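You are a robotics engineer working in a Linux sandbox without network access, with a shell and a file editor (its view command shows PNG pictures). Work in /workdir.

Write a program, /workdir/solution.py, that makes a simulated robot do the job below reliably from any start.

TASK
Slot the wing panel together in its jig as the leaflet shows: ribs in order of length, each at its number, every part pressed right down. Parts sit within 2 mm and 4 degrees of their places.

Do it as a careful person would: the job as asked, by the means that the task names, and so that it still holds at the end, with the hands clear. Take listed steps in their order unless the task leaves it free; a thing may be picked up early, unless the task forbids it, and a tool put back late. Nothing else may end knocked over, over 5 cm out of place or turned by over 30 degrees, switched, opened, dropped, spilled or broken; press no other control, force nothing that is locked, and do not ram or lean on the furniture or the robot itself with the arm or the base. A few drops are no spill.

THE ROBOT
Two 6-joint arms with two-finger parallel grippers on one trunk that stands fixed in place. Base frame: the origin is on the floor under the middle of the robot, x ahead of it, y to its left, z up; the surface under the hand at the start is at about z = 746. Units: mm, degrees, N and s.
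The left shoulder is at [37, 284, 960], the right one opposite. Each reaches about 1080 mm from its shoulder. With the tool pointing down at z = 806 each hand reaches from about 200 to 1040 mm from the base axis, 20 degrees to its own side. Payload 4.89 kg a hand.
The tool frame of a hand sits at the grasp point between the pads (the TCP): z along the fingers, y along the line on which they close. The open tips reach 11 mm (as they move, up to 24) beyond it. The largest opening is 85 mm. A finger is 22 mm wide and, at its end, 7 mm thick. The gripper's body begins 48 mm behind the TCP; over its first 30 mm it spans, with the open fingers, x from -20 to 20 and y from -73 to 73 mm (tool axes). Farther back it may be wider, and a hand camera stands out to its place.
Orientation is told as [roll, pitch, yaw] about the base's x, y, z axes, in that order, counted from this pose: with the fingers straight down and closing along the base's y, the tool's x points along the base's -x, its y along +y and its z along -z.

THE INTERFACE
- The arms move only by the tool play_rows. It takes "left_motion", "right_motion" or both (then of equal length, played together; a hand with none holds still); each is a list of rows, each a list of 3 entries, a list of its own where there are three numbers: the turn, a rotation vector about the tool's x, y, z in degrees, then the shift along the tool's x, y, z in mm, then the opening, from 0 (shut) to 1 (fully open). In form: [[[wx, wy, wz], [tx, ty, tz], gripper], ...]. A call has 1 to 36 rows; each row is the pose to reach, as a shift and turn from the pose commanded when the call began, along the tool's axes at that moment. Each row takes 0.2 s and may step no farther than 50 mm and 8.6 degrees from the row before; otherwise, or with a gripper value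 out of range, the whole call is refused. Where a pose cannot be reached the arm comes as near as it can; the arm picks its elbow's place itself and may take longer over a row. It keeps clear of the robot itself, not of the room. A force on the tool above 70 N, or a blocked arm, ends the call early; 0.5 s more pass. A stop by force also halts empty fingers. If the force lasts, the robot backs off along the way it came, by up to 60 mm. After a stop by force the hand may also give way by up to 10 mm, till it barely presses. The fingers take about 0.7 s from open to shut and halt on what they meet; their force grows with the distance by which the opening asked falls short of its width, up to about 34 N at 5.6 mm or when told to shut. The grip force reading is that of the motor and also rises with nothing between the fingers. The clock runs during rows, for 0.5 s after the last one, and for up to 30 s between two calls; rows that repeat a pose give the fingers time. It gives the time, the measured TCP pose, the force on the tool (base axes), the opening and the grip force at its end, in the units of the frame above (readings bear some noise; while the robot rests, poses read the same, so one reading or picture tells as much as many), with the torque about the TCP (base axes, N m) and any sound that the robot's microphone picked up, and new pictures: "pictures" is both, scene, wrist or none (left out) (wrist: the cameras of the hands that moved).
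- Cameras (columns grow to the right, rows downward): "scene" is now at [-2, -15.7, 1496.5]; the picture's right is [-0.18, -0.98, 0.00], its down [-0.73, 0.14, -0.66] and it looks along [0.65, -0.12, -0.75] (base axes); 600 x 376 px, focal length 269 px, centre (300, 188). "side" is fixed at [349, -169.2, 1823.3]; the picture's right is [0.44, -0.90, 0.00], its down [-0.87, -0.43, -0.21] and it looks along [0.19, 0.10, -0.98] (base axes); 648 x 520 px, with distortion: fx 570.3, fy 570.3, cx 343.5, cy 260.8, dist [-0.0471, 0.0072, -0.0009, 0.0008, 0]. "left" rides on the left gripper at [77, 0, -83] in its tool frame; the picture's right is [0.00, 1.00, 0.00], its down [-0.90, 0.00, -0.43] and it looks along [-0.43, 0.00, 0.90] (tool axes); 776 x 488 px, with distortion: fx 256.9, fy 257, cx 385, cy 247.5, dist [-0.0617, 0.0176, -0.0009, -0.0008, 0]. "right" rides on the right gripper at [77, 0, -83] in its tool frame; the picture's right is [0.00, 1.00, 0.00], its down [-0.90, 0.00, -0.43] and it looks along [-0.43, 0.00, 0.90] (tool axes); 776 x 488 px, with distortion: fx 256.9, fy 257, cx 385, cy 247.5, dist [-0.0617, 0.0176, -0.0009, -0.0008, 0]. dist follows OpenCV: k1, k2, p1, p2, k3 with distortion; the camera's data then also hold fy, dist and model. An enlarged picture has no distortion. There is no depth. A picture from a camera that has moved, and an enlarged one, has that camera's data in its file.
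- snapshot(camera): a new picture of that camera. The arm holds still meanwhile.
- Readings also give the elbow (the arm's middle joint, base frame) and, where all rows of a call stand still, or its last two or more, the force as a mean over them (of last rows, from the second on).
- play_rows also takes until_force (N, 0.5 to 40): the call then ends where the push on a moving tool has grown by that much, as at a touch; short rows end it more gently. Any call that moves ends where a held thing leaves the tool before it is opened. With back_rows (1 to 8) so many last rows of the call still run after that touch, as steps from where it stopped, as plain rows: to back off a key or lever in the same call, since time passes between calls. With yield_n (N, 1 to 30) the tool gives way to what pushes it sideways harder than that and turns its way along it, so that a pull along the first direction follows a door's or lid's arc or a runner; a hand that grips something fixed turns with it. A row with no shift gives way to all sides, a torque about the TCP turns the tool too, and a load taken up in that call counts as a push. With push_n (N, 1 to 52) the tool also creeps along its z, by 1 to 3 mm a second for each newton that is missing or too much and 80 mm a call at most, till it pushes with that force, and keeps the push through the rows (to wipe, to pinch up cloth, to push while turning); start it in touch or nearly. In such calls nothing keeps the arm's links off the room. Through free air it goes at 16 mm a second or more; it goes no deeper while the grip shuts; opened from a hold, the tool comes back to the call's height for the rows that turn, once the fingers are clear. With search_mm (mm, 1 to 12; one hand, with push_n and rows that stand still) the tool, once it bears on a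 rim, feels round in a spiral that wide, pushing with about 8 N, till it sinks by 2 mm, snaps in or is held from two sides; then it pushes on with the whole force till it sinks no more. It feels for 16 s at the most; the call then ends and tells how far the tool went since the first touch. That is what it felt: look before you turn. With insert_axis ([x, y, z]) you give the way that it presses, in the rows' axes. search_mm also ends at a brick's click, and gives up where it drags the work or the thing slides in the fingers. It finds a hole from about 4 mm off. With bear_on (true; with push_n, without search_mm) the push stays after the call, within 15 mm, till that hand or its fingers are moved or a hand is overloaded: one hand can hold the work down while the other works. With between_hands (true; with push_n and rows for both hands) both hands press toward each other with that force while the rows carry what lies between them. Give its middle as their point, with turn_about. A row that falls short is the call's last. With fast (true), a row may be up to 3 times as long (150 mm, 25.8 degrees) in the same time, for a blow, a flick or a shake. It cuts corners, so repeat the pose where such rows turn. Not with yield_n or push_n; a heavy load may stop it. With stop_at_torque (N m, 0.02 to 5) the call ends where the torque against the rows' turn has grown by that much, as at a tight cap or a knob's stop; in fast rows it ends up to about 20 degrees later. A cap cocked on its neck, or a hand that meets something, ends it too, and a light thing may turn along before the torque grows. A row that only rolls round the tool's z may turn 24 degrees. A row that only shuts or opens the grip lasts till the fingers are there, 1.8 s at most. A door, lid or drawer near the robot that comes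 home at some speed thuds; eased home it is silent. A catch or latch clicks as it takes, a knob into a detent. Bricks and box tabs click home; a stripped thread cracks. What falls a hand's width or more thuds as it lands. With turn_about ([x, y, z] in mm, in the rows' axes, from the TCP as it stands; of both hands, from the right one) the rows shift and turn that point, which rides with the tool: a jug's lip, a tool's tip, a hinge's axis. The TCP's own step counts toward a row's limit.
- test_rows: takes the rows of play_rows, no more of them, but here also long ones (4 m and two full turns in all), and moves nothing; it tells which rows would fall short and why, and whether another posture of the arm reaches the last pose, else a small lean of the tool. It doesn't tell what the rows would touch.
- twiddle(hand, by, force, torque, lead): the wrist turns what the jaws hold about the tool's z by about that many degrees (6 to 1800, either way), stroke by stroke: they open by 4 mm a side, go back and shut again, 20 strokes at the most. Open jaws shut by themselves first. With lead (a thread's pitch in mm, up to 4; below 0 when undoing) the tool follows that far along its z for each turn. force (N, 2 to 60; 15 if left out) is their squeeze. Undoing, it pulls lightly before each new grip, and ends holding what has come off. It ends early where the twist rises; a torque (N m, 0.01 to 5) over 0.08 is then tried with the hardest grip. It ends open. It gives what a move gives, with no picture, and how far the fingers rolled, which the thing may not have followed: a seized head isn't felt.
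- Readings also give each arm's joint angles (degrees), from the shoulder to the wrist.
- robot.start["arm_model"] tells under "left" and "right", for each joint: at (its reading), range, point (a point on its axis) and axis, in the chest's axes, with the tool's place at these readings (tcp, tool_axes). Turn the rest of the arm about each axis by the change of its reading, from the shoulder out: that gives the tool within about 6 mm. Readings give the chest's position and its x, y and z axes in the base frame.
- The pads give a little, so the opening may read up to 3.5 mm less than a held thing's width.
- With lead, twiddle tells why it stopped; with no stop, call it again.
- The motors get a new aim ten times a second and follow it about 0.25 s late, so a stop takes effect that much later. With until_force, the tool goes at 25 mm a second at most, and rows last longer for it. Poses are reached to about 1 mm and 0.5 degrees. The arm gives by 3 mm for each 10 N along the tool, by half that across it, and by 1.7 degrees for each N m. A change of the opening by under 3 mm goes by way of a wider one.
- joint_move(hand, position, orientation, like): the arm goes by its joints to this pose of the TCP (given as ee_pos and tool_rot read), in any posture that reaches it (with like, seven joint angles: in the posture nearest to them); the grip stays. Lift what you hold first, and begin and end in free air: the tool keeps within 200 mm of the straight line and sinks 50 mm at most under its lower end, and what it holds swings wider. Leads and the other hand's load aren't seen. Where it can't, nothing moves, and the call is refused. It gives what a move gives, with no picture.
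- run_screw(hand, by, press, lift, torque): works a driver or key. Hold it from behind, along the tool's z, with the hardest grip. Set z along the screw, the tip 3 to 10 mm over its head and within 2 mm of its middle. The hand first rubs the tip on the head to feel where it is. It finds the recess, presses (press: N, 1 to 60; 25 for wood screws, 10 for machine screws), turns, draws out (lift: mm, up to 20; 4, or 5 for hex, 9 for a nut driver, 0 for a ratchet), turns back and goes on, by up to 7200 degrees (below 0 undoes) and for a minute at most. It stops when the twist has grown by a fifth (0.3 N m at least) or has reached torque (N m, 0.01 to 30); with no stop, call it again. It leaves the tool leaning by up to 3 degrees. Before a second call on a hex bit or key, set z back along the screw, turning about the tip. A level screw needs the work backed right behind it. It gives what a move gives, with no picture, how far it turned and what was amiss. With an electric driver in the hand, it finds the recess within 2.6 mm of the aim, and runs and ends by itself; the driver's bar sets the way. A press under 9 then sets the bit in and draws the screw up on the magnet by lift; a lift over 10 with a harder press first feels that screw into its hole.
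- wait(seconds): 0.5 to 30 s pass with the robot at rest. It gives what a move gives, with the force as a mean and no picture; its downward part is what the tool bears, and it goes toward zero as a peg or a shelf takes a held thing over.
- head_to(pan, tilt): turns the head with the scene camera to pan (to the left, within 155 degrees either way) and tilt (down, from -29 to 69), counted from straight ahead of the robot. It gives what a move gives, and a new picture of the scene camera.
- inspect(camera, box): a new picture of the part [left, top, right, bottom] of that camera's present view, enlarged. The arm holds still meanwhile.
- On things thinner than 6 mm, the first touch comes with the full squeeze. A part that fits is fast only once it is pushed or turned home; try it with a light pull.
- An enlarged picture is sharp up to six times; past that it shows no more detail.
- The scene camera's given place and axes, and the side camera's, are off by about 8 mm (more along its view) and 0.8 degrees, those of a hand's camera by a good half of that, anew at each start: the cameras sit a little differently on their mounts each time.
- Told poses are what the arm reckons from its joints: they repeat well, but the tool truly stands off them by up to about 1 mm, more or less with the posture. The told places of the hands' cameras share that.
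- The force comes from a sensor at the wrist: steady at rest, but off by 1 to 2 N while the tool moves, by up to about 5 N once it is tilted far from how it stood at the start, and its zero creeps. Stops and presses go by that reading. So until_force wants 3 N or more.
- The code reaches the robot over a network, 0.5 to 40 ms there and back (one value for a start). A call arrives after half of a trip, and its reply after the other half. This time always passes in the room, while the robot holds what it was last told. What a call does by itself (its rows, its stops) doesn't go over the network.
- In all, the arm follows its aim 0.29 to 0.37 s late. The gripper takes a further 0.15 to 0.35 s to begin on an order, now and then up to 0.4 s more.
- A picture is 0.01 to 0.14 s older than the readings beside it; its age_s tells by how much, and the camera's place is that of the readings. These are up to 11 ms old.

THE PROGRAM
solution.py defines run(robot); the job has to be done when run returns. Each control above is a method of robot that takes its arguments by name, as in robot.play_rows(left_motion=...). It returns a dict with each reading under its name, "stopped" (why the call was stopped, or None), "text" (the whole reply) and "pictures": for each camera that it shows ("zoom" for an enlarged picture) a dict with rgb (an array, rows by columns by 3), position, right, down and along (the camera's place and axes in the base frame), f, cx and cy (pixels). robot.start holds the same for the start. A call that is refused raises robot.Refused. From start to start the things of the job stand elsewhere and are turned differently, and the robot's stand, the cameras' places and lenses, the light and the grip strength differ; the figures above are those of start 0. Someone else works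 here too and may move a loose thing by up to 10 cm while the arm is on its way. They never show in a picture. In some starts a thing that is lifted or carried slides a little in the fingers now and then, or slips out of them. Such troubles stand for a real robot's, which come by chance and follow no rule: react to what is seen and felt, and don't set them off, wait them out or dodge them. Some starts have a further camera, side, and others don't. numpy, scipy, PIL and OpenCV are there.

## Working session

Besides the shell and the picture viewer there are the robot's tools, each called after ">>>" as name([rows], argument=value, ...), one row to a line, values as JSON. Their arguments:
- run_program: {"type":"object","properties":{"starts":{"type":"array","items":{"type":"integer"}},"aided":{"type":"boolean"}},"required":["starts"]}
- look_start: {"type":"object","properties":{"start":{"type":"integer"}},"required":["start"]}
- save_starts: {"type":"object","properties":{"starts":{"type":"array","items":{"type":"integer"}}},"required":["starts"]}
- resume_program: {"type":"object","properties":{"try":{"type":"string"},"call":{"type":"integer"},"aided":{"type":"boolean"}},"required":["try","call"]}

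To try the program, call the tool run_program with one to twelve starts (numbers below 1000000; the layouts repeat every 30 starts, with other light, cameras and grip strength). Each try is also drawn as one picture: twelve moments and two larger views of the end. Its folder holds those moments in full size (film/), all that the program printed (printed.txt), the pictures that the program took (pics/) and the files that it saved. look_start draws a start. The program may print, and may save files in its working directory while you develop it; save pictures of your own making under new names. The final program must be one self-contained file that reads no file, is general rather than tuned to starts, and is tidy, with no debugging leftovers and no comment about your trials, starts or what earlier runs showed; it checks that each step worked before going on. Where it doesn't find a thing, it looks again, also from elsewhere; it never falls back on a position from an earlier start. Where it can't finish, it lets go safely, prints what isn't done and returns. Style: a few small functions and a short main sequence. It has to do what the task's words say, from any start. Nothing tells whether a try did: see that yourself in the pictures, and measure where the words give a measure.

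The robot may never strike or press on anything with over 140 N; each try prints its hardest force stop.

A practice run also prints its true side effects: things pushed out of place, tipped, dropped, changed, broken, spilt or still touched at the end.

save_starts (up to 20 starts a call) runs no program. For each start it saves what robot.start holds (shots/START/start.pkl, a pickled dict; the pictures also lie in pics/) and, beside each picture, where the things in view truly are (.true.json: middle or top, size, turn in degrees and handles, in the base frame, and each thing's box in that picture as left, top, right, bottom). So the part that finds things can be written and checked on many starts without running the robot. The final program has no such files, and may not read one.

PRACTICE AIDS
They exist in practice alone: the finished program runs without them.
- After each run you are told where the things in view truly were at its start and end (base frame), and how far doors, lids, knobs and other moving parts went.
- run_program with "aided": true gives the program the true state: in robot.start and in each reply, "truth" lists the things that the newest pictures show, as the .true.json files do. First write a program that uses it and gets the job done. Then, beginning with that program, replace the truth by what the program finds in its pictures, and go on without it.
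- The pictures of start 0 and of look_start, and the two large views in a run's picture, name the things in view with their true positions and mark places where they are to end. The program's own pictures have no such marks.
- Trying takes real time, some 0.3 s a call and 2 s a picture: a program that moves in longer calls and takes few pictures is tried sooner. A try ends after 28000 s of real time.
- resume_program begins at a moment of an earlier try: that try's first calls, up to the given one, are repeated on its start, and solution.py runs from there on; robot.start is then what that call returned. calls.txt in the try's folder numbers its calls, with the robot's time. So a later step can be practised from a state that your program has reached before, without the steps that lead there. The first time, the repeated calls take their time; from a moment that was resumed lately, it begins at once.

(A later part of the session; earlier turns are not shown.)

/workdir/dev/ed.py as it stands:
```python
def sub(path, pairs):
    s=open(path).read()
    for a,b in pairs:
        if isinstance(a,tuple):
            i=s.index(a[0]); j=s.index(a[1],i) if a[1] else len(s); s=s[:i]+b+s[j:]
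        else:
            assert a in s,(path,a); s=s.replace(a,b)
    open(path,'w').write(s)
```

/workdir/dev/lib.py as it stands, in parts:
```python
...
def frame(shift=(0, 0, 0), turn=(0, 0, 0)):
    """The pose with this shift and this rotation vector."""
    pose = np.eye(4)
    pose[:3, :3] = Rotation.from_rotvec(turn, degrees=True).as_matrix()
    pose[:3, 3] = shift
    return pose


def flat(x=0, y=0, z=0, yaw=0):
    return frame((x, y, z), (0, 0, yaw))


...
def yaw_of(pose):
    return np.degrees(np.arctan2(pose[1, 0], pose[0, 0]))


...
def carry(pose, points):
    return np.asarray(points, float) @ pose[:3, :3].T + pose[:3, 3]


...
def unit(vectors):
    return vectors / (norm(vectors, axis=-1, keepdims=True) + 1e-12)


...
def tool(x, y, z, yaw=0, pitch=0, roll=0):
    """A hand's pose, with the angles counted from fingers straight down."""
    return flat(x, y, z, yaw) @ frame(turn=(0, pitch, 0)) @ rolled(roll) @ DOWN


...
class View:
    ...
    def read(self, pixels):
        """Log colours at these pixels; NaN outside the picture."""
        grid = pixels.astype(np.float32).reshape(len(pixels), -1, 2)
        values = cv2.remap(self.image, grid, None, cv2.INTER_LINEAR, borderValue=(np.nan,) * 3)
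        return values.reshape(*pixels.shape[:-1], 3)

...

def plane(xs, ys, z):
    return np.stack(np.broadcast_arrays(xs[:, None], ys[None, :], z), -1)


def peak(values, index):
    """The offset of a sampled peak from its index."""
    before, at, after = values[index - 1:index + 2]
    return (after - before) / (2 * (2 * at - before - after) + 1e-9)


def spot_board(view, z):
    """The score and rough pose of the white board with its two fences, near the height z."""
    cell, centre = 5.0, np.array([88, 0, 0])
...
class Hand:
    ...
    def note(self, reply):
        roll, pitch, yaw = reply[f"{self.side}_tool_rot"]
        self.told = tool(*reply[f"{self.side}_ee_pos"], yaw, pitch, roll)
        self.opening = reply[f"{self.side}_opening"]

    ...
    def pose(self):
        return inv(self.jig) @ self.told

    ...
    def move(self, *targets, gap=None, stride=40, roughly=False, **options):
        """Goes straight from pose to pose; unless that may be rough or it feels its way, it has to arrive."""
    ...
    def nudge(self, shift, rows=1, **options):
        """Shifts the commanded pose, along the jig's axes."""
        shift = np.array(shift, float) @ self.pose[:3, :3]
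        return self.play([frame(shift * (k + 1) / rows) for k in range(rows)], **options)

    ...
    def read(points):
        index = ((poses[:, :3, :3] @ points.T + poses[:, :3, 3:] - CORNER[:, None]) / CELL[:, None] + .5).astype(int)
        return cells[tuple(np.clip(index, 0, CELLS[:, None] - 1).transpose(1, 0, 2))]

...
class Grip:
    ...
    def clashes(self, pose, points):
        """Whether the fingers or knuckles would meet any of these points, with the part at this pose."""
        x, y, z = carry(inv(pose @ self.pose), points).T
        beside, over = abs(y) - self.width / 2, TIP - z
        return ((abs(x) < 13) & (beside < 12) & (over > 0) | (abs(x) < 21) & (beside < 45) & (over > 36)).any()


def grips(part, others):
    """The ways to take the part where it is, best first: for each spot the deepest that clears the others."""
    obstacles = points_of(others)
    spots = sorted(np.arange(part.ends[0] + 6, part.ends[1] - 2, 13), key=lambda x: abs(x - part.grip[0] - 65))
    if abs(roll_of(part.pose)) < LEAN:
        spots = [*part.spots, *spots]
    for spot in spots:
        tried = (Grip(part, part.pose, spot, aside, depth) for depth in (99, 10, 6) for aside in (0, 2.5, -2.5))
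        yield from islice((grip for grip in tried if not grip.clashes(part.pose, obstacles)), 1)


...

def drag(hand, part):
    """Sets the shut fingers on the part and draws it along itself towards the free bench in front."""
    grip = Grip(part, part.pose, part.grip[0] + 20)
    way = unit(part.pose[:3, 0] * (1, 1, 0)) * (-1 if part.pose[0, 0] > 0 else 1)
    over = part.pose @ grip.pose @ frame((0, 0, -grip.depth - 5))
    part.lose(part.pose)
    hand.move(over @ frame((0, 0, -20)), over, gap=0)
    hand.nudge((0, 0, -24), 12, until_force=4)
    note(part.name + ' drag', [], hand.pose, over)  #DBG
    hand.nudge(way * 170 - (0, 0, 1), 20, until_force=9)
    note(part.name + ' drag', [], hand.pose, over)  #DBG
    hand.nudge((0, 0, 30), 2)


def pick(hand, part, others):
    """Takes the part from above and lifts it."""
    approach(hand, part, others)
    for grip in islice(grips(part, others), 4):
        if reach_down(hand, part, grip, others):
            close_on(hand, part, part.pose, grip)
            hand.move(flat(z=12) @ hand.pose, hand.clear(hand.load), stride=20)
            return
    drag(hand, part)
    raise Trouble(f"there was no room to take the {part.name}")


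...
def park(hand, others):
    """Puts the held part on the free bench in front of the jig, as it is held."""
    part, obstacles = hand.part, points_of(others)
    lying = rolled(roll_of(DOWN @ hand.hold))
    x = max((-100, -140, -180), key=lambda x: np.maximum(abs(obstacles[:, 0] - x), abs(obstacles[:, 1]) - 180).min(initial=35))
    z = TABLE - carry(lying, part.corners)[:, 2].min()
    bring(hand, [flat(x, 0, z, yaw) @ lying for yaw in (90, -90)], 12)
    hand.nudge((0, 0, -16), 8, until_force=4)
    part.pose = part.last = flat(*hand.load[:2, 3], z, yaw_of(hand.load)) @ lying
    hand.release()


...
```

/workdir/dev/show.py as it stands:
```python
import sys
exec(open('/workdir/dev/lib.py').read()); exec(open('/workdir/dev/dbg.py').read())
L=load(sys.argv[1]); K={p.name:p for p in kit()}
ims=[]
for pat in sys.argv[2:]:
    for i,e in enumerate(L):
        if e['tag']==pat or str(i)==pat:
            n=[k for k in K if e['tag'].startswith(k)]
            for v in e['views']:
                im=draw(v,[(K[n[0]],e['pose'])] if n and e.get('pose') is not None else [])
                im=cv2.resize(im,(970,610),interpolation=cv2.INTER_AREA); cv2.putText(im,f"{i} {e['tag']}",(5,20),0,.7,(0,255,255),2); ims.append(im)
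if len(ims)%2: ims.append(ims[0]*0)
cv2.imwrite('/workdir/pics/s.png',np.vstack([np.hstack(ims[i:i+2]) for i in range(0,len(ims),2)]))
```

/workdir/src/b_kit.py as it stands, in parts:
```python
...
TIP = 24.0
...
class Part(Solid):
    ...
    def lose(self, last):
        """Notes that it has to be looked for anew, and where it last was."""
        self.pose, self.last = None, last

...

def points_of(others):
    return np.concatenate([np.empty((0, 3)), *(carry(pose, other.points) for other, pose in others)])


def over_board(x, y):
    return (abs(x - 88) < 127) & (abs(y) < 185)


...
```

```bash
cd /workdir; grep -v " check " runs/026_start5/printed.txt | cut -c1-130 | sed -n '1,22p;40,62p'; cd dev; python show.py 026_start5 "rib 4 look"
```

```text
  FOUND rib 1 1.48 [ 53.42 303.92  13.1 ] [68.23  9.76 -1.79] [ 58.15 307.25 -12.36] (66, [740.0, 790.0])
 212   493 rib 1 look             [-0.66  3.02 -0.   -0.   -0.   -1.95] 0.84 0.86
 213   495 rib 1 look             [ 0.   -0.47  0.24 -0.   -0.    0.  ] 1.00 1.00
 214   497 rib 1 reach            [-0.49 -0.42 -0.74 -0.26  0.23 -0.17] 3.50 13.02 116.60
the rib 1 has to be taken anew
TROUBLE 216 real 566
   ways [1.45]
 239   545 rib 1 look             [-1.47  0.03 -0.23  0.11 -0.07  0.2 ] 0.97 0.95
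 240   547 rib 1 look             [ 0.  -0.2  0.  -0.   0.   0. ] 1.00 1.00
 241   550 rib 1 reach            [ 0.39 -0.72  1.    0.1  -0.03  0.02] 15.97 4.05 1.00
 247   561 rib 1 held             [-0.19  0.36 -0.6  -0.2  -0.08 -0.16] 0.95 0.85
 249   564 rib 1 down             [ 0.54 -0.44  7.67  0.1  -0.05  0.21]
 250   570 rib 1 search           [-0.49 -0.68 -1.04  0.2  -1.25 -0.18]
 251   571 rib 1 press            [-0.44 -0.68 -1.04  0.2  -1.35 -0.18]
 254   575 rib 1 after            [-0.47 -0.35 -0.86 -0.1  -0.05 -0.02] 0.96 0.83
 257   581 rib 2 look             [ 0.09 -0.09  0.    0.    0.    0.06] 1.00 1.00
 258   582 rib 2 look             [ 0.   -0.03  0.    0.    0.   -0.  ] 1.00 1.00
 259   585 rib 2 reach            [ 0.34 -0.02 -0.07 -0.2   0.2  -0.34] 14.97 4.00 1.00
   [262 t=590.1] INDUCED: the held thing left the tool []
DROP at [ 45.6  114.14  22.6 ] from [ 42.4  253.96   0.  ] opening 30.1
the rib 2 slipped out of the fingers
TROUBLE 263 real 711
TROUBLE 319 real 905
  FOUND rib 3 1.96 [ 34.85 248.33   6.86] [44.17  0.05 -5.9 ] [ 34.85 239.06   4.64] (44, [757.0, 780.0])
   ways [1.44]
 338   757 rib 3 look             [ 0.32 -0.32 -0.55  0.59 -0.04 -0.08] 0.95 0.99
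 339   759 rib 3 look             [ 0.    0.71  0.75 -0.   -0.    0.  ] 0.91 1.00
 340   760 rib 3 reach            [ 0.14  0.45  0.33 -0.1   0.03  0.17] 1.50 9.51 90.60
the rib 3 has to be taken anew
TROUBLE 342 real 984
   ways [1.38]
 365   806 rib 3 look             [ 0.83 -0.2  -0.4   0.    0.17  0.08] 0.89 0.97
 366   808 rib 3 look             [-0.   0.2  0.  -0.   0.  -0. ] 1.00 1.00
 367   810 rib 3 reach            [ 0.41 -0.27 -0.98  0.   -0.07 -0.15] 13.97 4.00 1.00
 373   822 rib 3 held             [-1.27  0.16  0.08 -0.15 -0.17  0.24] 0.98 0.95
 375   825 rib 3 down             [ 0.13  0.17  5.78 -0.05 -0.   -0.16]
 376   831 rib 3 search           [-1.22 -0.26  2.86  0.05 -0.6  -0.56]
 377   833 rib 3 down             [-1.08 -0.56  1.37  0.05 -0.5  -0.56]
 378   834 rib 3 press            [-0.66 -0.46 -1.14  0.05 -0.7  -0.56]
 381   838 rib 3 after            [-0.33 -0.3  -0.57 -0.2   0.03 -0.35] 0.93 1.00
 384   846 rib 4 look             [ 0.4  -0.2   0.    0.    0.   -0.03] 1.00 1.00
 385   848 rib 4 look             [0.   0.08 0.   0.   0.   0.  ] 1.00 1.00
 386   850 rib 4 reach            [-0.11  0.45  0.13  0.   -0.    0.26] 12.97 4.00 1.00
   [389 t=856.4] INDUCED: the held thing left the tool []
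DROP at [44.05 37.38 45.6 ] from [ 42.61 442.9    0.  ] opening 30.1Traceback (most recent call last):
  File "/workdir/dev/show.py", line 3, in <module>
    L=load(sys.argv[1]); K={p.name:p for p in kit()}
  File "<string>", line 58, in load
FileNotFoundError: [Errno 2] No such file or directory: '026_start5/views.pkl'
```

View /workdir/pics/s.png

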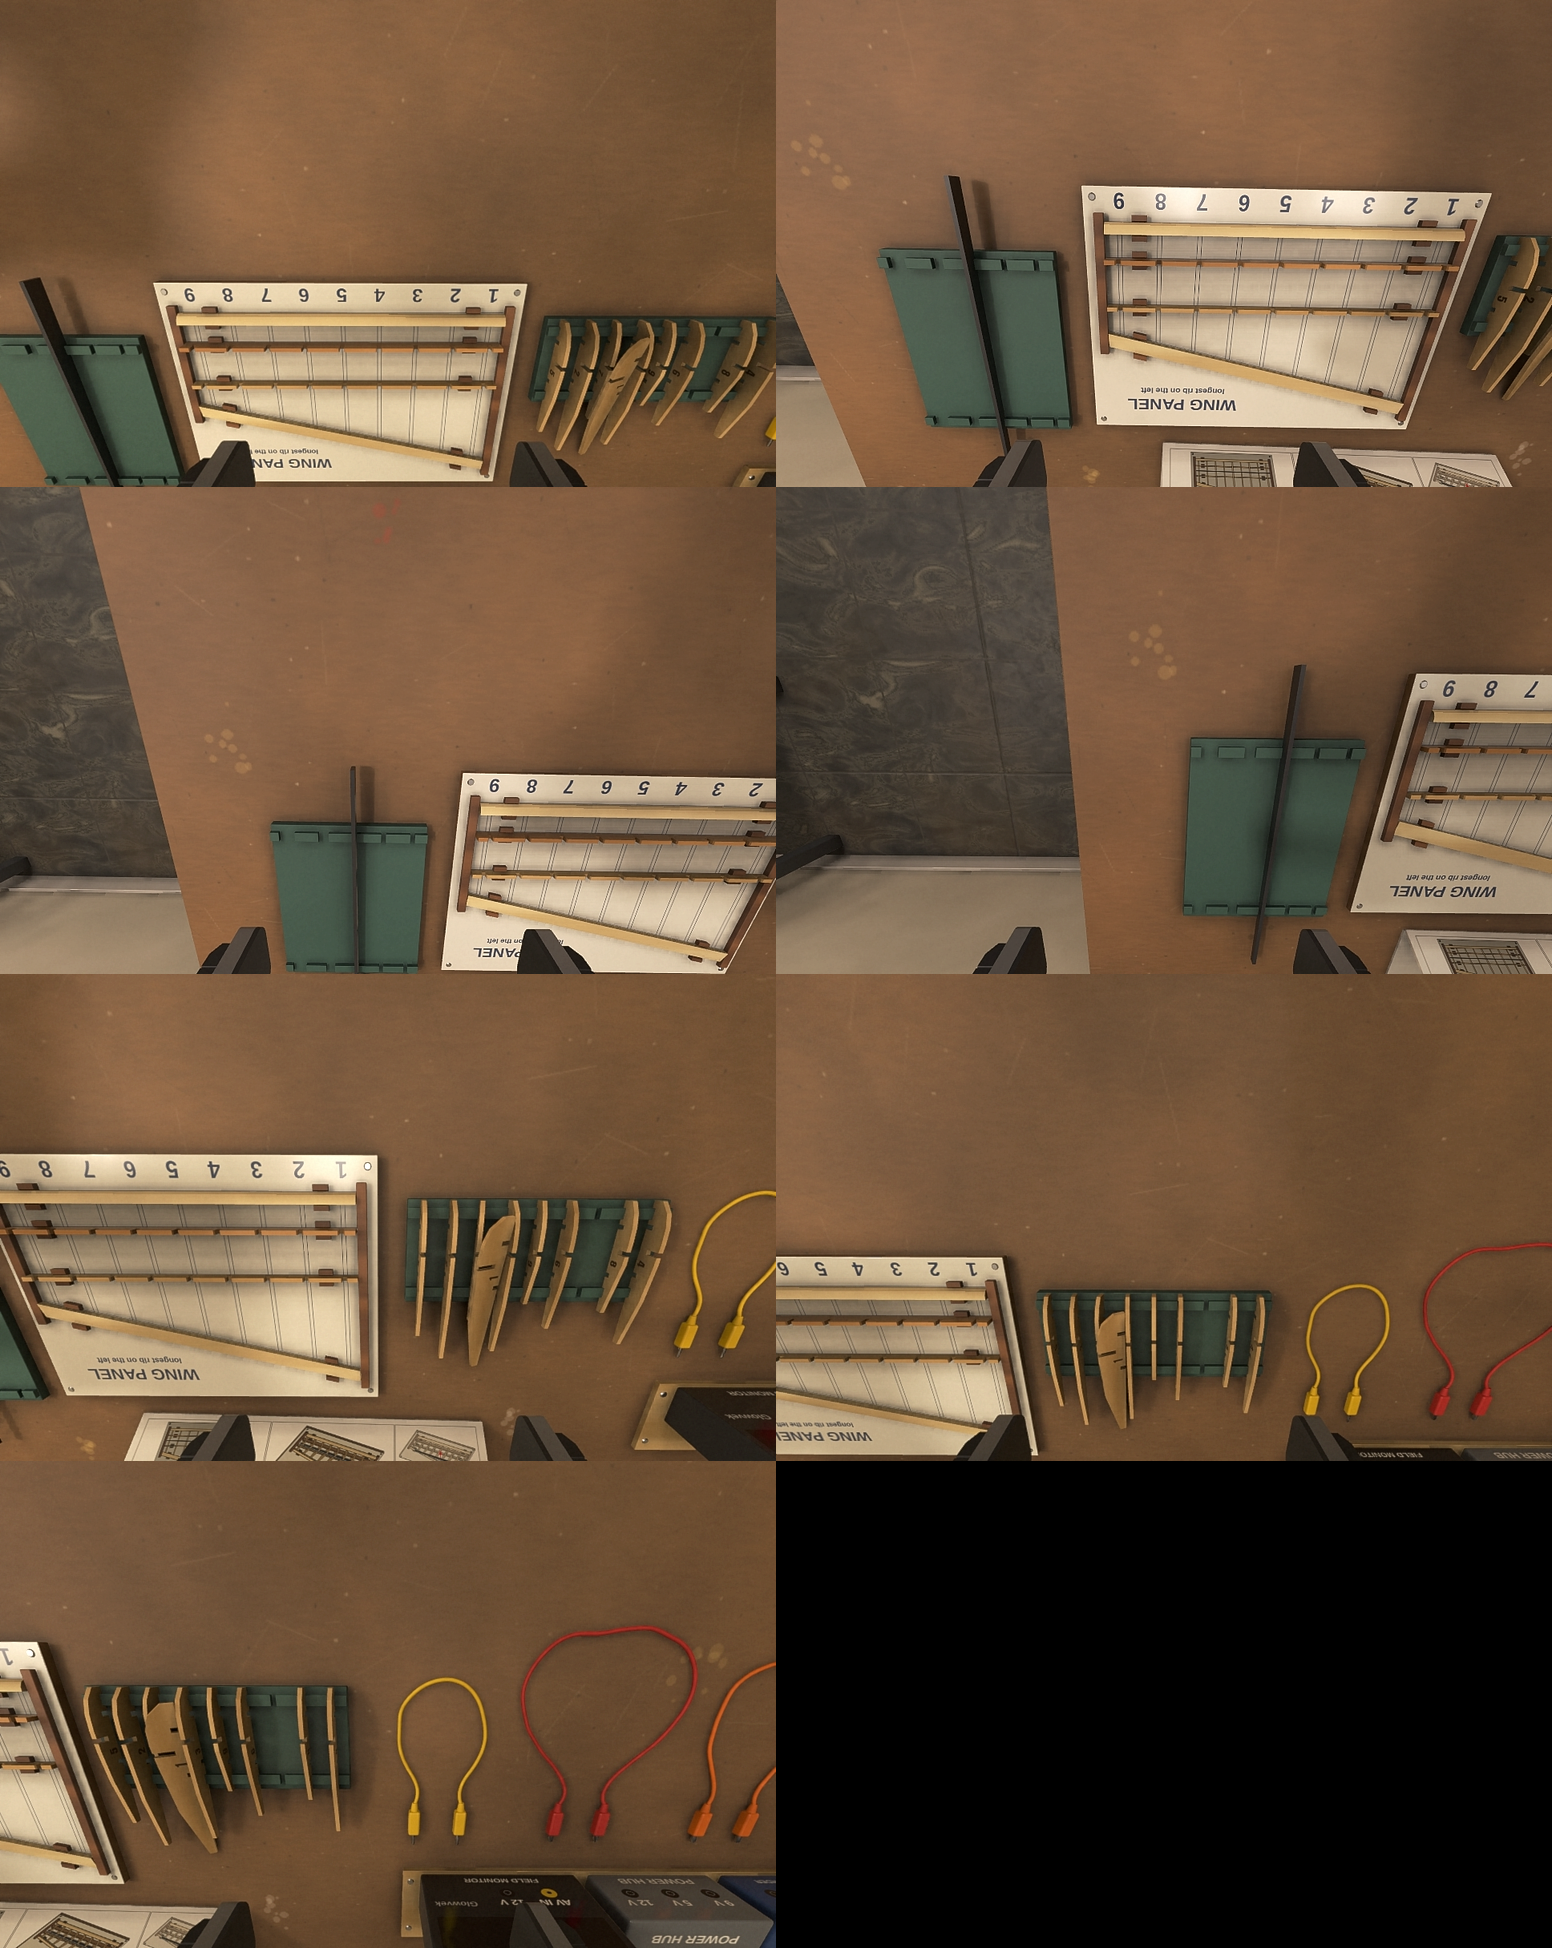

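```bash
cd /workdir/dev; sed -i "s#L=load(sys.argv\[1\])#L=load('/workdir/runs/'+sys.argv[1])#; s/(970,610)/(776,488)/" show.py; python show.py 026_start5 "rib 4 look"; python - <<'E'
import cv2
im=cv2.imread('/workdir/pics/s.png'); print(im.shape); cv2.imwrite('/workdir/pics/s.png', im[488:])
E
```

```text
(1952, 1552, 3)
```

View /workdir/pics/s.png

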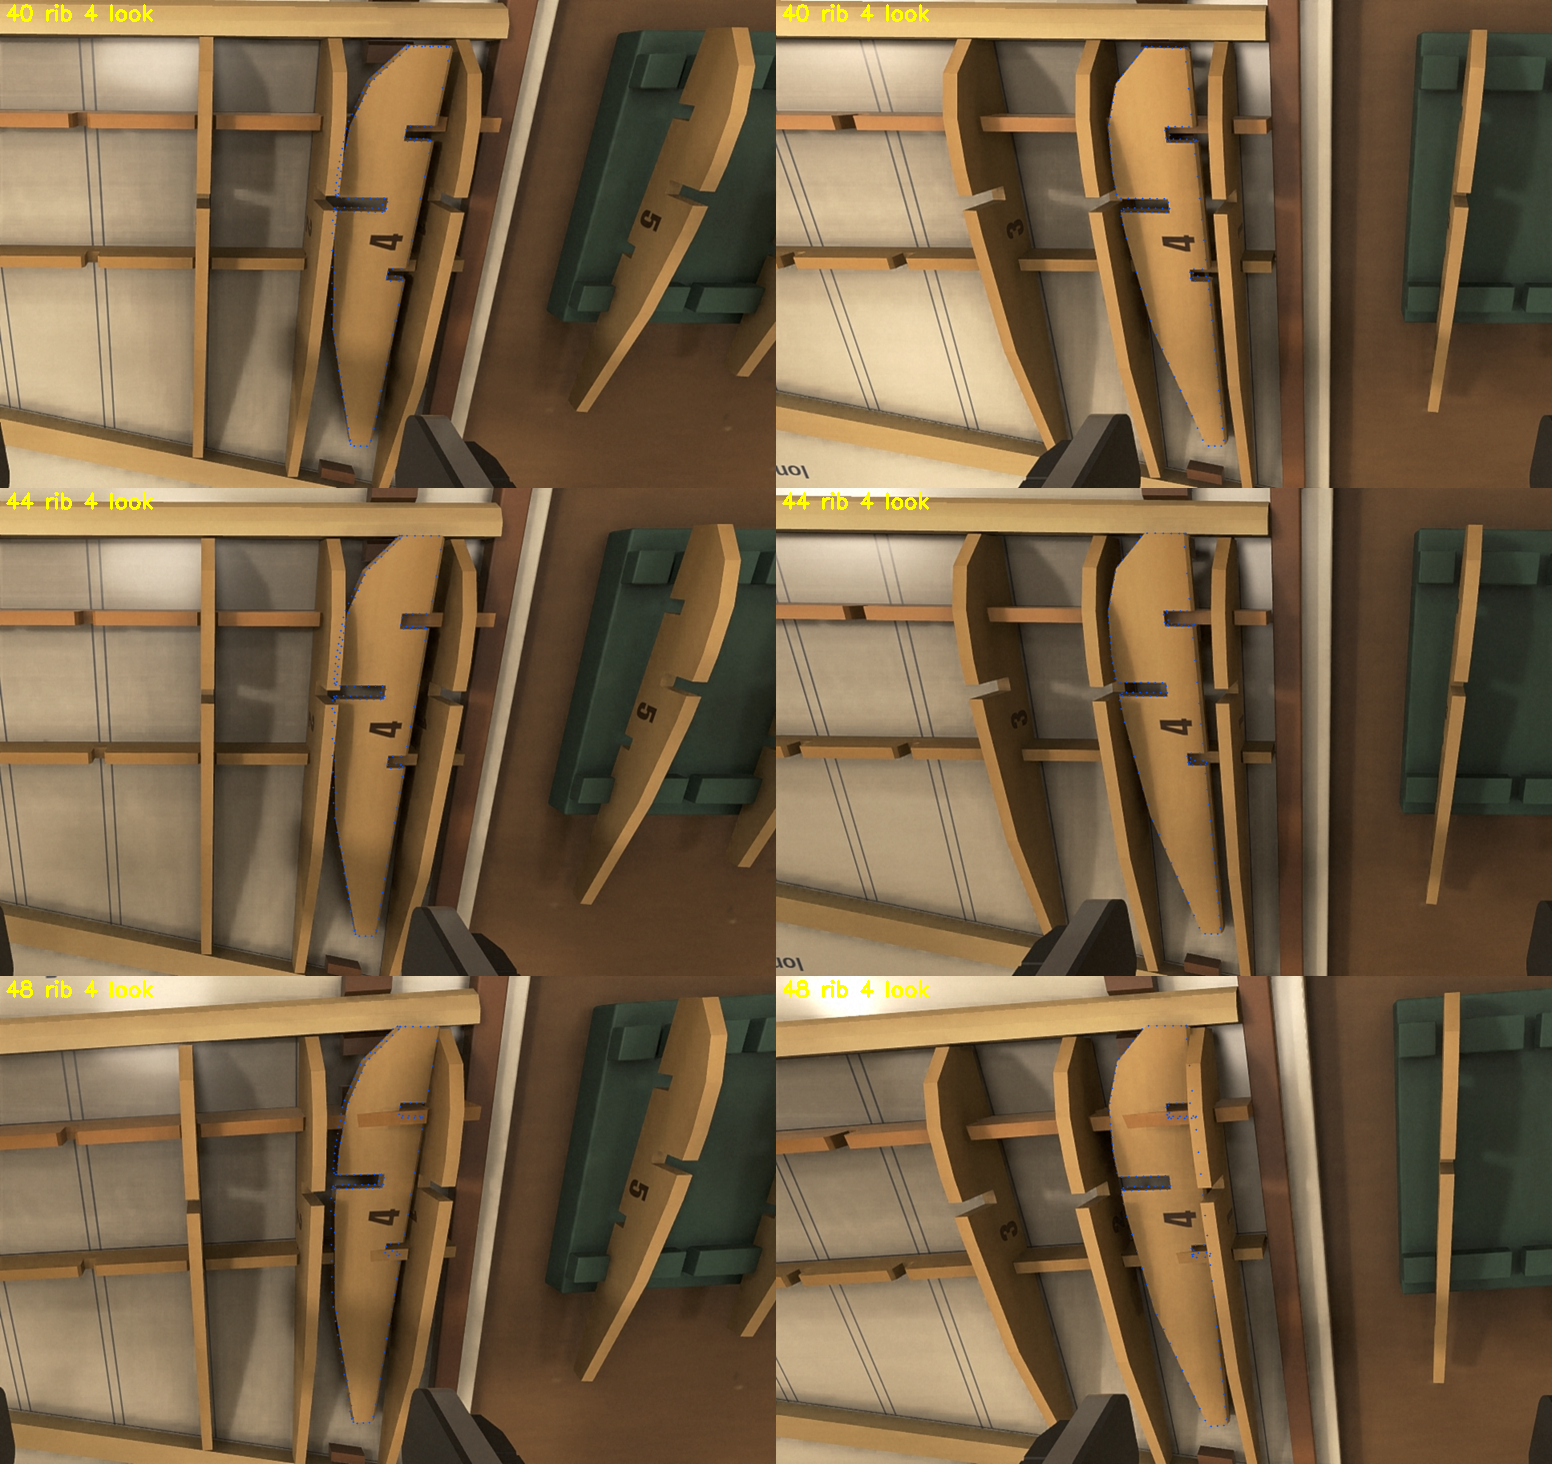

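```bash
cd /workdir; head -3 runs/026_start5/calls.txt; tail -2 runs/026_start5/calls.txt; grep -n "85[5-9]\.[0-9] s" runs/026_start5/calls.txt; python - <<'E'
exec(open('dev/ed.py').read())
sub('src/b_kit.py',[(("def points_of(others):","def over_board"),'''def plane(xs, ys, z):
    return np.stack(np.broadcast_arrays(xs[:, None], ys[None, :], z), -1)


def obstacles(others):
    """Points on the jig's board and fences and on these parts."""
    slabs = [(-39, 215, -185, 185, -2.5), (-20, 205, 166, 176, 8), (-20, 122, -176, -166, 8)]
    jig = [plane(np.arange(x0, x1 + 1, 5), np.arange(y0, y1 + 1, 5), z).reshape(-1, 3) for x0, x1, y0, y1, z in slabs]
    return np.concatenate(jig + [carry(pose, other.points) for other, pose in others])


''')])
sub('src/c_view.py',[(("def plane(xs","def peak"),"")])
sub('src/g_work.py',[("    obstacles = points_of(others)\n","    points = obstacles(others)\n"),("grip.clashes(part.pose, obstacles)","grip.clashes(part.pose, points)"),
("part, obstacles = hand.part, points_of(others)","part, points = hand.part, obstacles(others)"),("abs(obstacles[:, 0] - x), abs(obstacles[:, 1])","abs(points[:, 0] - x), abs(points[:, 1])"),
(("def drag(hand","def pick("),'''def free_run(start, way, points):
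    """How far the shut fingers can go this way from this pose, up to 170 mm."""
    offsets = points - start[:3, 3]
    ahead, beside = offsets @ way, offsets @ np.cross(way, (0, 0, 1))
    return ahead[(ahead > 0) & (abs(beside) < 8.5) & (offsets[:, 2] > -TIP - 1)].min(initial=186) - 16


def shove(hand, part, others):
    """Pushes a part by its far end with the shut fingers, out towards the free bench in front."""
    far = int(part.pose[0, 0] > 0)
    way = unit(part.pose[:3, 0] * (1, 1, 0)) * (1 - 2 * far)
    end = carry(part.pose, part.points[abs(part.points[:, 0] - part.ends[far]) < 2.5])
    behind = tool(*(end.mean(0) - 14 * way)[:2], end[:, 2].min() + TIP + 1, yaw_of(part.pose) % 360 * far + (yaw_of(part.pose) + 180) * (1 - far), -8)
    starts = [behind @ frame((0, aside, 0)) for aside in (0, 2, -2, 4, -4, 6, -6, 8, -8)]
    points = obstacles(others)
    start = max(starts, key=lambda start: free_run(start, way, points) // 20)
    part.lose(part.pose)
    hand.move(flat(z=70) @ start, flat(z=12) @ start, gap=0)
    hand.move(start, stride=4, until_force=3)
    hand.nudge((0, 0, .7))
    note(part.name + ' drag', [], hand.pose, start, free_run(hand.pose, way, points))  #DBG
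    hand.nudge(way * max(1, free_run(hand.pose, way, points)), 30, until_force=3)
    note(part.name + ' drag', [], hand.pose, start)  #DBG
    hand.nudge((0, 0, 30) - 6 * way, 2)


'''),
("yaw_of(part.pose) % 360 * far + (yaw_of(part.pose) + 180) * (1 - far)","yaw_of(part.pose) + 180 * (1 - far)"),
("    drag(hand, part)\n","    shove(hand, part, others)\n")])
E
dev/build.sh dev/dbg.py; cd dev; python - <<'E'
exec(open('/workdir/dev/lib.py').read()); exec(open('/workdir/dev/dbg.py').read())
T=tool(0,0,0,0,-8); print(T@frame((0,0,-100)))
print(carry(T,[[11,0,24],[-11,0,24]]))
E
```

```text
1 2.2 s play_rows
2 4.0 s play_rows
3 8.4 s play_rows
460 1013.8 s play_rows
461 1016.1 s play_rows
389:389 856.4 s play_rows
390:390 857.9 s play_rows
[[ -0.99   0.     0.14 -13.92]
 [  0.     1.     0.     0.  ]
 [ -0.14   0.    -0.99  99.03]
 [  0.     0.     0.     1.  ]]
[[ -7.55   0.   -25.3 ]
 [ 14.23   0.   -22.24]]
```

```bash
cd /workdir && ls && ls src dev && wc -l src/*
```

```text
dev
pics
runs
shots
solution.py
src
start0
dev:
base1.py
base2.py
base3.py
build.sh
cal0.py
dbg.py
drops.py
ed.py
explore_head.py
good1.py
ik.py
lib.py
mont.py
p1.py
p2.py
prof.py
res.py
resume.py
score.py
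show.py
sum.py
t1.py
t10.py
t11.py
t12.py
t13.py
t14.py
t15.py
t2.py
t3.py
t4.py
t5.py
t6.py
t7.py
t8.py
t9.py
x1.py

src:
a_geom.py
b_kit.py
c_view.py
d_fit.py
e_hand.py
f_find.py
g_work.py
h_main.py
   76 src/a_geom.py
  155 src/b_kit.py
  117 src/c_view.py
   81 src/d_fit.py
  171 src/e_hand.py
  153 src/f_find.py
  298 src/g_work.py
  111 src/h_main.py
 1162 total
```

```bash
cd /workdir && cat src/a_*.py src/b_*.py
```

```text
"""Slots the wing panel together in its jig.

Both hand cameras are calibrated on the plan that is printed on the jig, and all work is then
done in the jig's frame: x along the ribs from their noses, y towards rib 1, z up from the
board. Units are mm, degrees and N.
"""
from contextlib import suppress
from itertools import islice

import cv2
import numpy as np
from numpy.linalg import inv, norm
from scipy.ndimage import gaussian_filter1d
from scipy.optimize import least_squares
from scipy.spatial.transform import Rotation


class Trouble(Exception):
    """A step did not work."""


# ---------------------------------------------------------------- frames

def frame(shift=(0, 0, 0), turn=(0, 0, 0)):
    """The pose with this shift and this rotation vector."""
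    pose = np.eye(4)
    pose[:3, :3] = Rotation.from_rotvec(turn, degrees=True).as_matrix()
    pose[:3, 3] = shift
    return pose


def flat(x=0, y=0, z=0, yaw=0):
    return frame((x, y, z), (0, 0, yaw))


def turn_of(pose):
    return Rotation.from_matrix(pose[:3, :3]).as_rotvec(degrees=True)


def yaw_of(pose):
    return np.degrees(np.arctan2(pose[1, 0], pose[0, 0]))


def roll_of(pose):
    return np.degrees(np.arctan2(pose[2, 1], pose[2, 2]))


def rolled(angle):
    return frame(turn=(angle, 0, 0))


def carry(pose, points):
    return np.asarray(points, float) @ pose[:3, :3].T + pose[:3, 3]


def near(pose, other, mm, degrees):
    return norm((pose - other)[:3, 3]) < mm and norm(turn_of(inv(pose) @ other)) < degrees


def raised(pose, z):
    """The pose, lifted to at least this height."""
    return flat(z=max(0, z - pose[2, 3])) @ pose


def unit(vectors):
    return vectors / (norm(vectors, axis=-1, keepdims=True) + 1e-12)


DOWN = frame(turn=(0, 180, 0))


def tool(x, y, z, yaw=0, pitch=0, roll=0):
    """A hand's pose, with the angles counted from fingers straight down."""
    return flat(x, y, z, yaw) @ frame(turn=(0, pitch, 0)) @ rolled(roll) @ DOWN


# ---------------------------------------------------------------- the kit

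STATIONS = 152.0 - 38 * np.arange(9)
SWEEP = np.degrees(np.arctan2(9, 38))
BENCH = 750.0
TABLE = -12.0
TIP = 24.0


class Solid:
    """A prism: an outline in the x-z plane with a depth along y, then mapped by axes."""

    def __init__(self, outline, depth, axes=np.eye(3)):
        self.outline, self.axes = np.array(outline, float), np.array(axes, float)
        self.low = np.insert(self.outline.min(0), 1, -depth / 2)
        self.high = np.insert(self.outline.max(0), 1, depth / 2)
        mask = np.zeros((np.ceil(np.ptp(self.outline, axis=0)[::-1] * 4) + 3).astype(int), np.uint8)
        cv2.fillPoly(mask, [np.round((self.outline - self.low[::2]) * 4 + 1).astype(np.int32)], 1)
        self.mask = cv2.erode(mask, np.ones((3, 3)))

    def hides(self, pose, points, eye):
        """Which points this solid, standing at pose, hides from the eye."""
        start, end = (carry(inv(pose), p) @ inv(self.axes).T for p in (points, eye))
        ray = end - start + 1e-9
        bounds = (np.array([self.low + .05, self.high - .05])[:, None] - start) / ray
        enter, leave = np.maximum(bounds.min(0).max(1), 0), np.minimum(bounds.max(0).min(1), 1)
        hit = enter < leave
        share = np.linspace(enter[hit], leave[hit], 15)[..., None]
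        cells = (((start[hit] + share * ray[hit]) - self.low) * 4 + 1.5).astype(int)
        hit[hit] = self.mask[cells[..., 2], cells[..., 0]].any(0)
        return hit


class Part(Solid):
    """A piece of the kit: x along it, y across, z up. It knows its edges and its place."""

    def __init__(self, name, place, outline, depth, axes=np.eye(3), bevel=0.0, grip=(0, .7), lift=14, yaws=(0,), rolls=(0,), symmetric=False):
        super().__init__(outline, depth, axes)
        self.name, self.place, self.grip, self.lift, self.symmetric = name, place, grip, lift, symmetric
        self.places = [place, place @ flat(yaw=180)][:1 + symmetric]
        self.pose, self.last, self.done = None, None, False
        corners, half = np.insert(self.outline, 1, 0, axis=1), np.array([0, depth / 2, 0])
        self.corners = np.r_[corners - half, corners + half] @ self.axes.T
        self.length, self.width, self.height = np.ptp(self.corners, axis=0)
        self.long = self.length > 200
        middle = flat(z=self.height / 2)
        self.likenesses = [middle @ flat(yaw=yaw) @ rolled(roll) @ inv(middle) for yaw in yaws for roll in rolls]
        self.spots = grip[0] + np.array([0, -38, 38, -76, 76] if self.long else [0])
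        self.ends = (np.array([self.low, self.high]) * abs(self.axes[0]).round()).sum(1)
        self.colour = "black" if name == "top spar" else "wood"
        outward = unit(np.cross([0, 1, 0], np.roll(corners, -1, 0) - corners))
        corners[:, 2] = np.maximum(corners[:, 2], bevel)
        edges = [(c + s * half, run, n, (0, s, 0)) for s in (-1, 1)
                 for c, run, n in zip(corners, np.roll(corners, -1, 0) - corners, outward) if norm(run) > 3]
        edges += [(c - half, 2 * half, n, m) for c, n, m in zip(corners, outward, np.roll(outward, 1, 0))
                  if n @ m < .89]
        rows = []
        for start, run, one, other in edges:
            count = int(max(2, norm(run) / (6 if norm(run) > 20 else 2)))
            rows += [(start + run * (k + .5) / count, run, one, other) for k in range(count)]
        points, runs, *normals = np.array(rows).transpose(1, 0, 2)
        self.points, self.tangents = points @ self.axes.T, unit(runs @ self.axes.T)
        self.normals = unit(np.array(normals) @ inv(self.axes))
        self.inside, self.outside, self.outward = self.probes()

    def probes(self):
        """Points just inside and just outside the part, and the ways out. The last two are at its ends."""
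        lengthwise = np.flatnonzero(abs(self.tangents[:, 0]) > .8)
        chosen = lengthwise[np.linspace(0, len(lengthwise) - 1, 37).astype(int)]
        one, other = self.normals[:, chosen]
        inside = self.points[chosen] - (one + other) * 1.3
        core = inside[inside[:, 2] > 3] * (1, .5, .55)
        ends, out = np.array([[x, 0, 5] for x in self.ends]), np.array([[-3, 0, 0], [3, 0, 0]])
        return np.r_[inside, core, ends - out], np.r_[inside + 5 * one, inside + 5 * other, ends + out], np.r_[one, other]

    def lose(self, last):
        """Notes that it has to be looked for anew, and where it last was."""
        self.pose, self.last = None, last

    def seated(self, pose, margin=0.0):
        """Whether this pose is right down in its place."""
        turned = self.symmetric and pose[:3, 0] @ self.place[:3, 0] < 0
        errors = carry(pose @ flat(yaw=180 * turned) - self.place, self.corners)
        return max(norm(errors[:, :2].mean(0)), abs(errors[:, :2]).max() - 2.3, errors[:, 2].max()) < 1.8 + margin


def notched_spar(name, height, x):
    notch = [(3.2, height), (2.2, height - 1), (2.2, height / 2)]
    notch += [(-a, b) for a, b in notch[::-1]]
    top = [(y + a, b) for y in STATIONS for a, b in notch]
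    outline = [(-165, 0), (165, 0), (165, height), *top, (-165, height)]
    return Part(name, flat(x, 0, 0, 90), outline, 4, grip=(0, 2), rolls=(0, 180), symmetric=True)


def edge_strip(name, place, length, top, rolls, skew=0.0):
    side = top[0][0]
    section = [(-side, 1), (1 - side, 0), (side - 1, 0), (side, 1), *top]
    return Part(name, place, section, length, [[skew, 1, 0], [1, 0, 0], [0, 0, 1]], yaws=(0, 180), rolls=rolls)


def rib(number):
    length, height = 180 - 9 * number, 31 - number
    nose, tail = -45.4, length - 45.4
    under = [(x + a, b) for x, depth in ((-22, 9.2), (24, 6.7))
             for a, b in ((-2.2, 0), (-2.2, depth), (2.2, depth), (2.2, 0))]
    outline = [(nose, 0), *under, (tail, 0), (tail, 8.5), (.74 * length - 62, .82 * height),
               (8, .98 * height), (2.2, .985 * height), (2.2, 11), (-2.2, 11), (-2.2, .993 * height),
               (-9.5, height), (-23.5, .96 * height), (-36, .8 * height), (nose, .46 * height)]
    return Part(f"rib {number}", flat(46, STATIONS[number - 1]), outline, 4, bevel=1, grip=(1, 8), lift=23)


def kit():
    """The parts in the leaflet's order."""
    return [notched_spar("main spar", 18, 24), notched_spar("rear spar", 13, 70),
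            edge_strip("leading edge", flat(-5, 0, 0, 90), 330, [(5, 5.2), (3, 9), (-1, 11.5), (-5, 12)], (0, 90, 180, -90)),
            edge_strip("trailing edge", flat(144.2, 0, 0, 90 - SWEEP), 339.1, [(7.8, 8.4), (-7.8, 4)], (0, 180), -9 / 38),
            *(rib(number) for number in range(1, 10)),
            Part("top spar", flat(46, 0, 11, 90), [(-165, 0), (165, 0), (165, 20.3), (-165, 11.8)], 4,
                 bevel=.9, grip=(19, 3), lift=24, yaws=(0, 180))]


def around(part, parts):
    """The other parts that have been found, with their poses."""
    return [(other, other.pose) for other in parts if other is not part and other.pose is not None]


def plane(xs, ys, z):
    return np.stack(np.broadcast_arrays(xs[:, None], ys[None, :], z), -1)


def obstacles(others):
    """Points on the jig's board and fences and on these parts."""
    slabs = [(-39, 215, -185, 185, -2.5), (-20, 205, 166, 176, 8), (-20, 122, -176, -166, 8)]
    jig = [plane(np.arange(x0, x1 + 1, 5), np.arange(y0, y1 + 1, 5), z).reshape(-1, 3) for x0, x1, y0, y1, z in slabs]
    return np.concatenate(jig + [carry(pose, other.points) for other, pose in others])


def over_board(x, y):
    return (abs(x - 88) < 127) & (abs(y) < 185)


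def printed_plan():
    """Points between the plan's double lines: x, y, the direction across, the lines' distance."""
    rows = [(x, y, 0, 1, 4) for k, y in enumerate(STATIONS) for x in np.arange(8, 165 - 9 * k, 6)
            if min(abs(x - 24), abs(x - 70)) > 7]
    rows += [(x, y - along, 1, 0, gap) for x, gap in ((-5, 10), (24, 4), (70, 4))
             for y in STATIONS[1:7] for along in (9, 15, 22, 29)]
    across = unit(np.array([38, -9]))
    rows += [(144.2 + y * 9 / 38, y, *across, 15.6) for y in np.arange(-112, 113, 7)]
    return np.array(rows)


PLAN = printed_plan()
```

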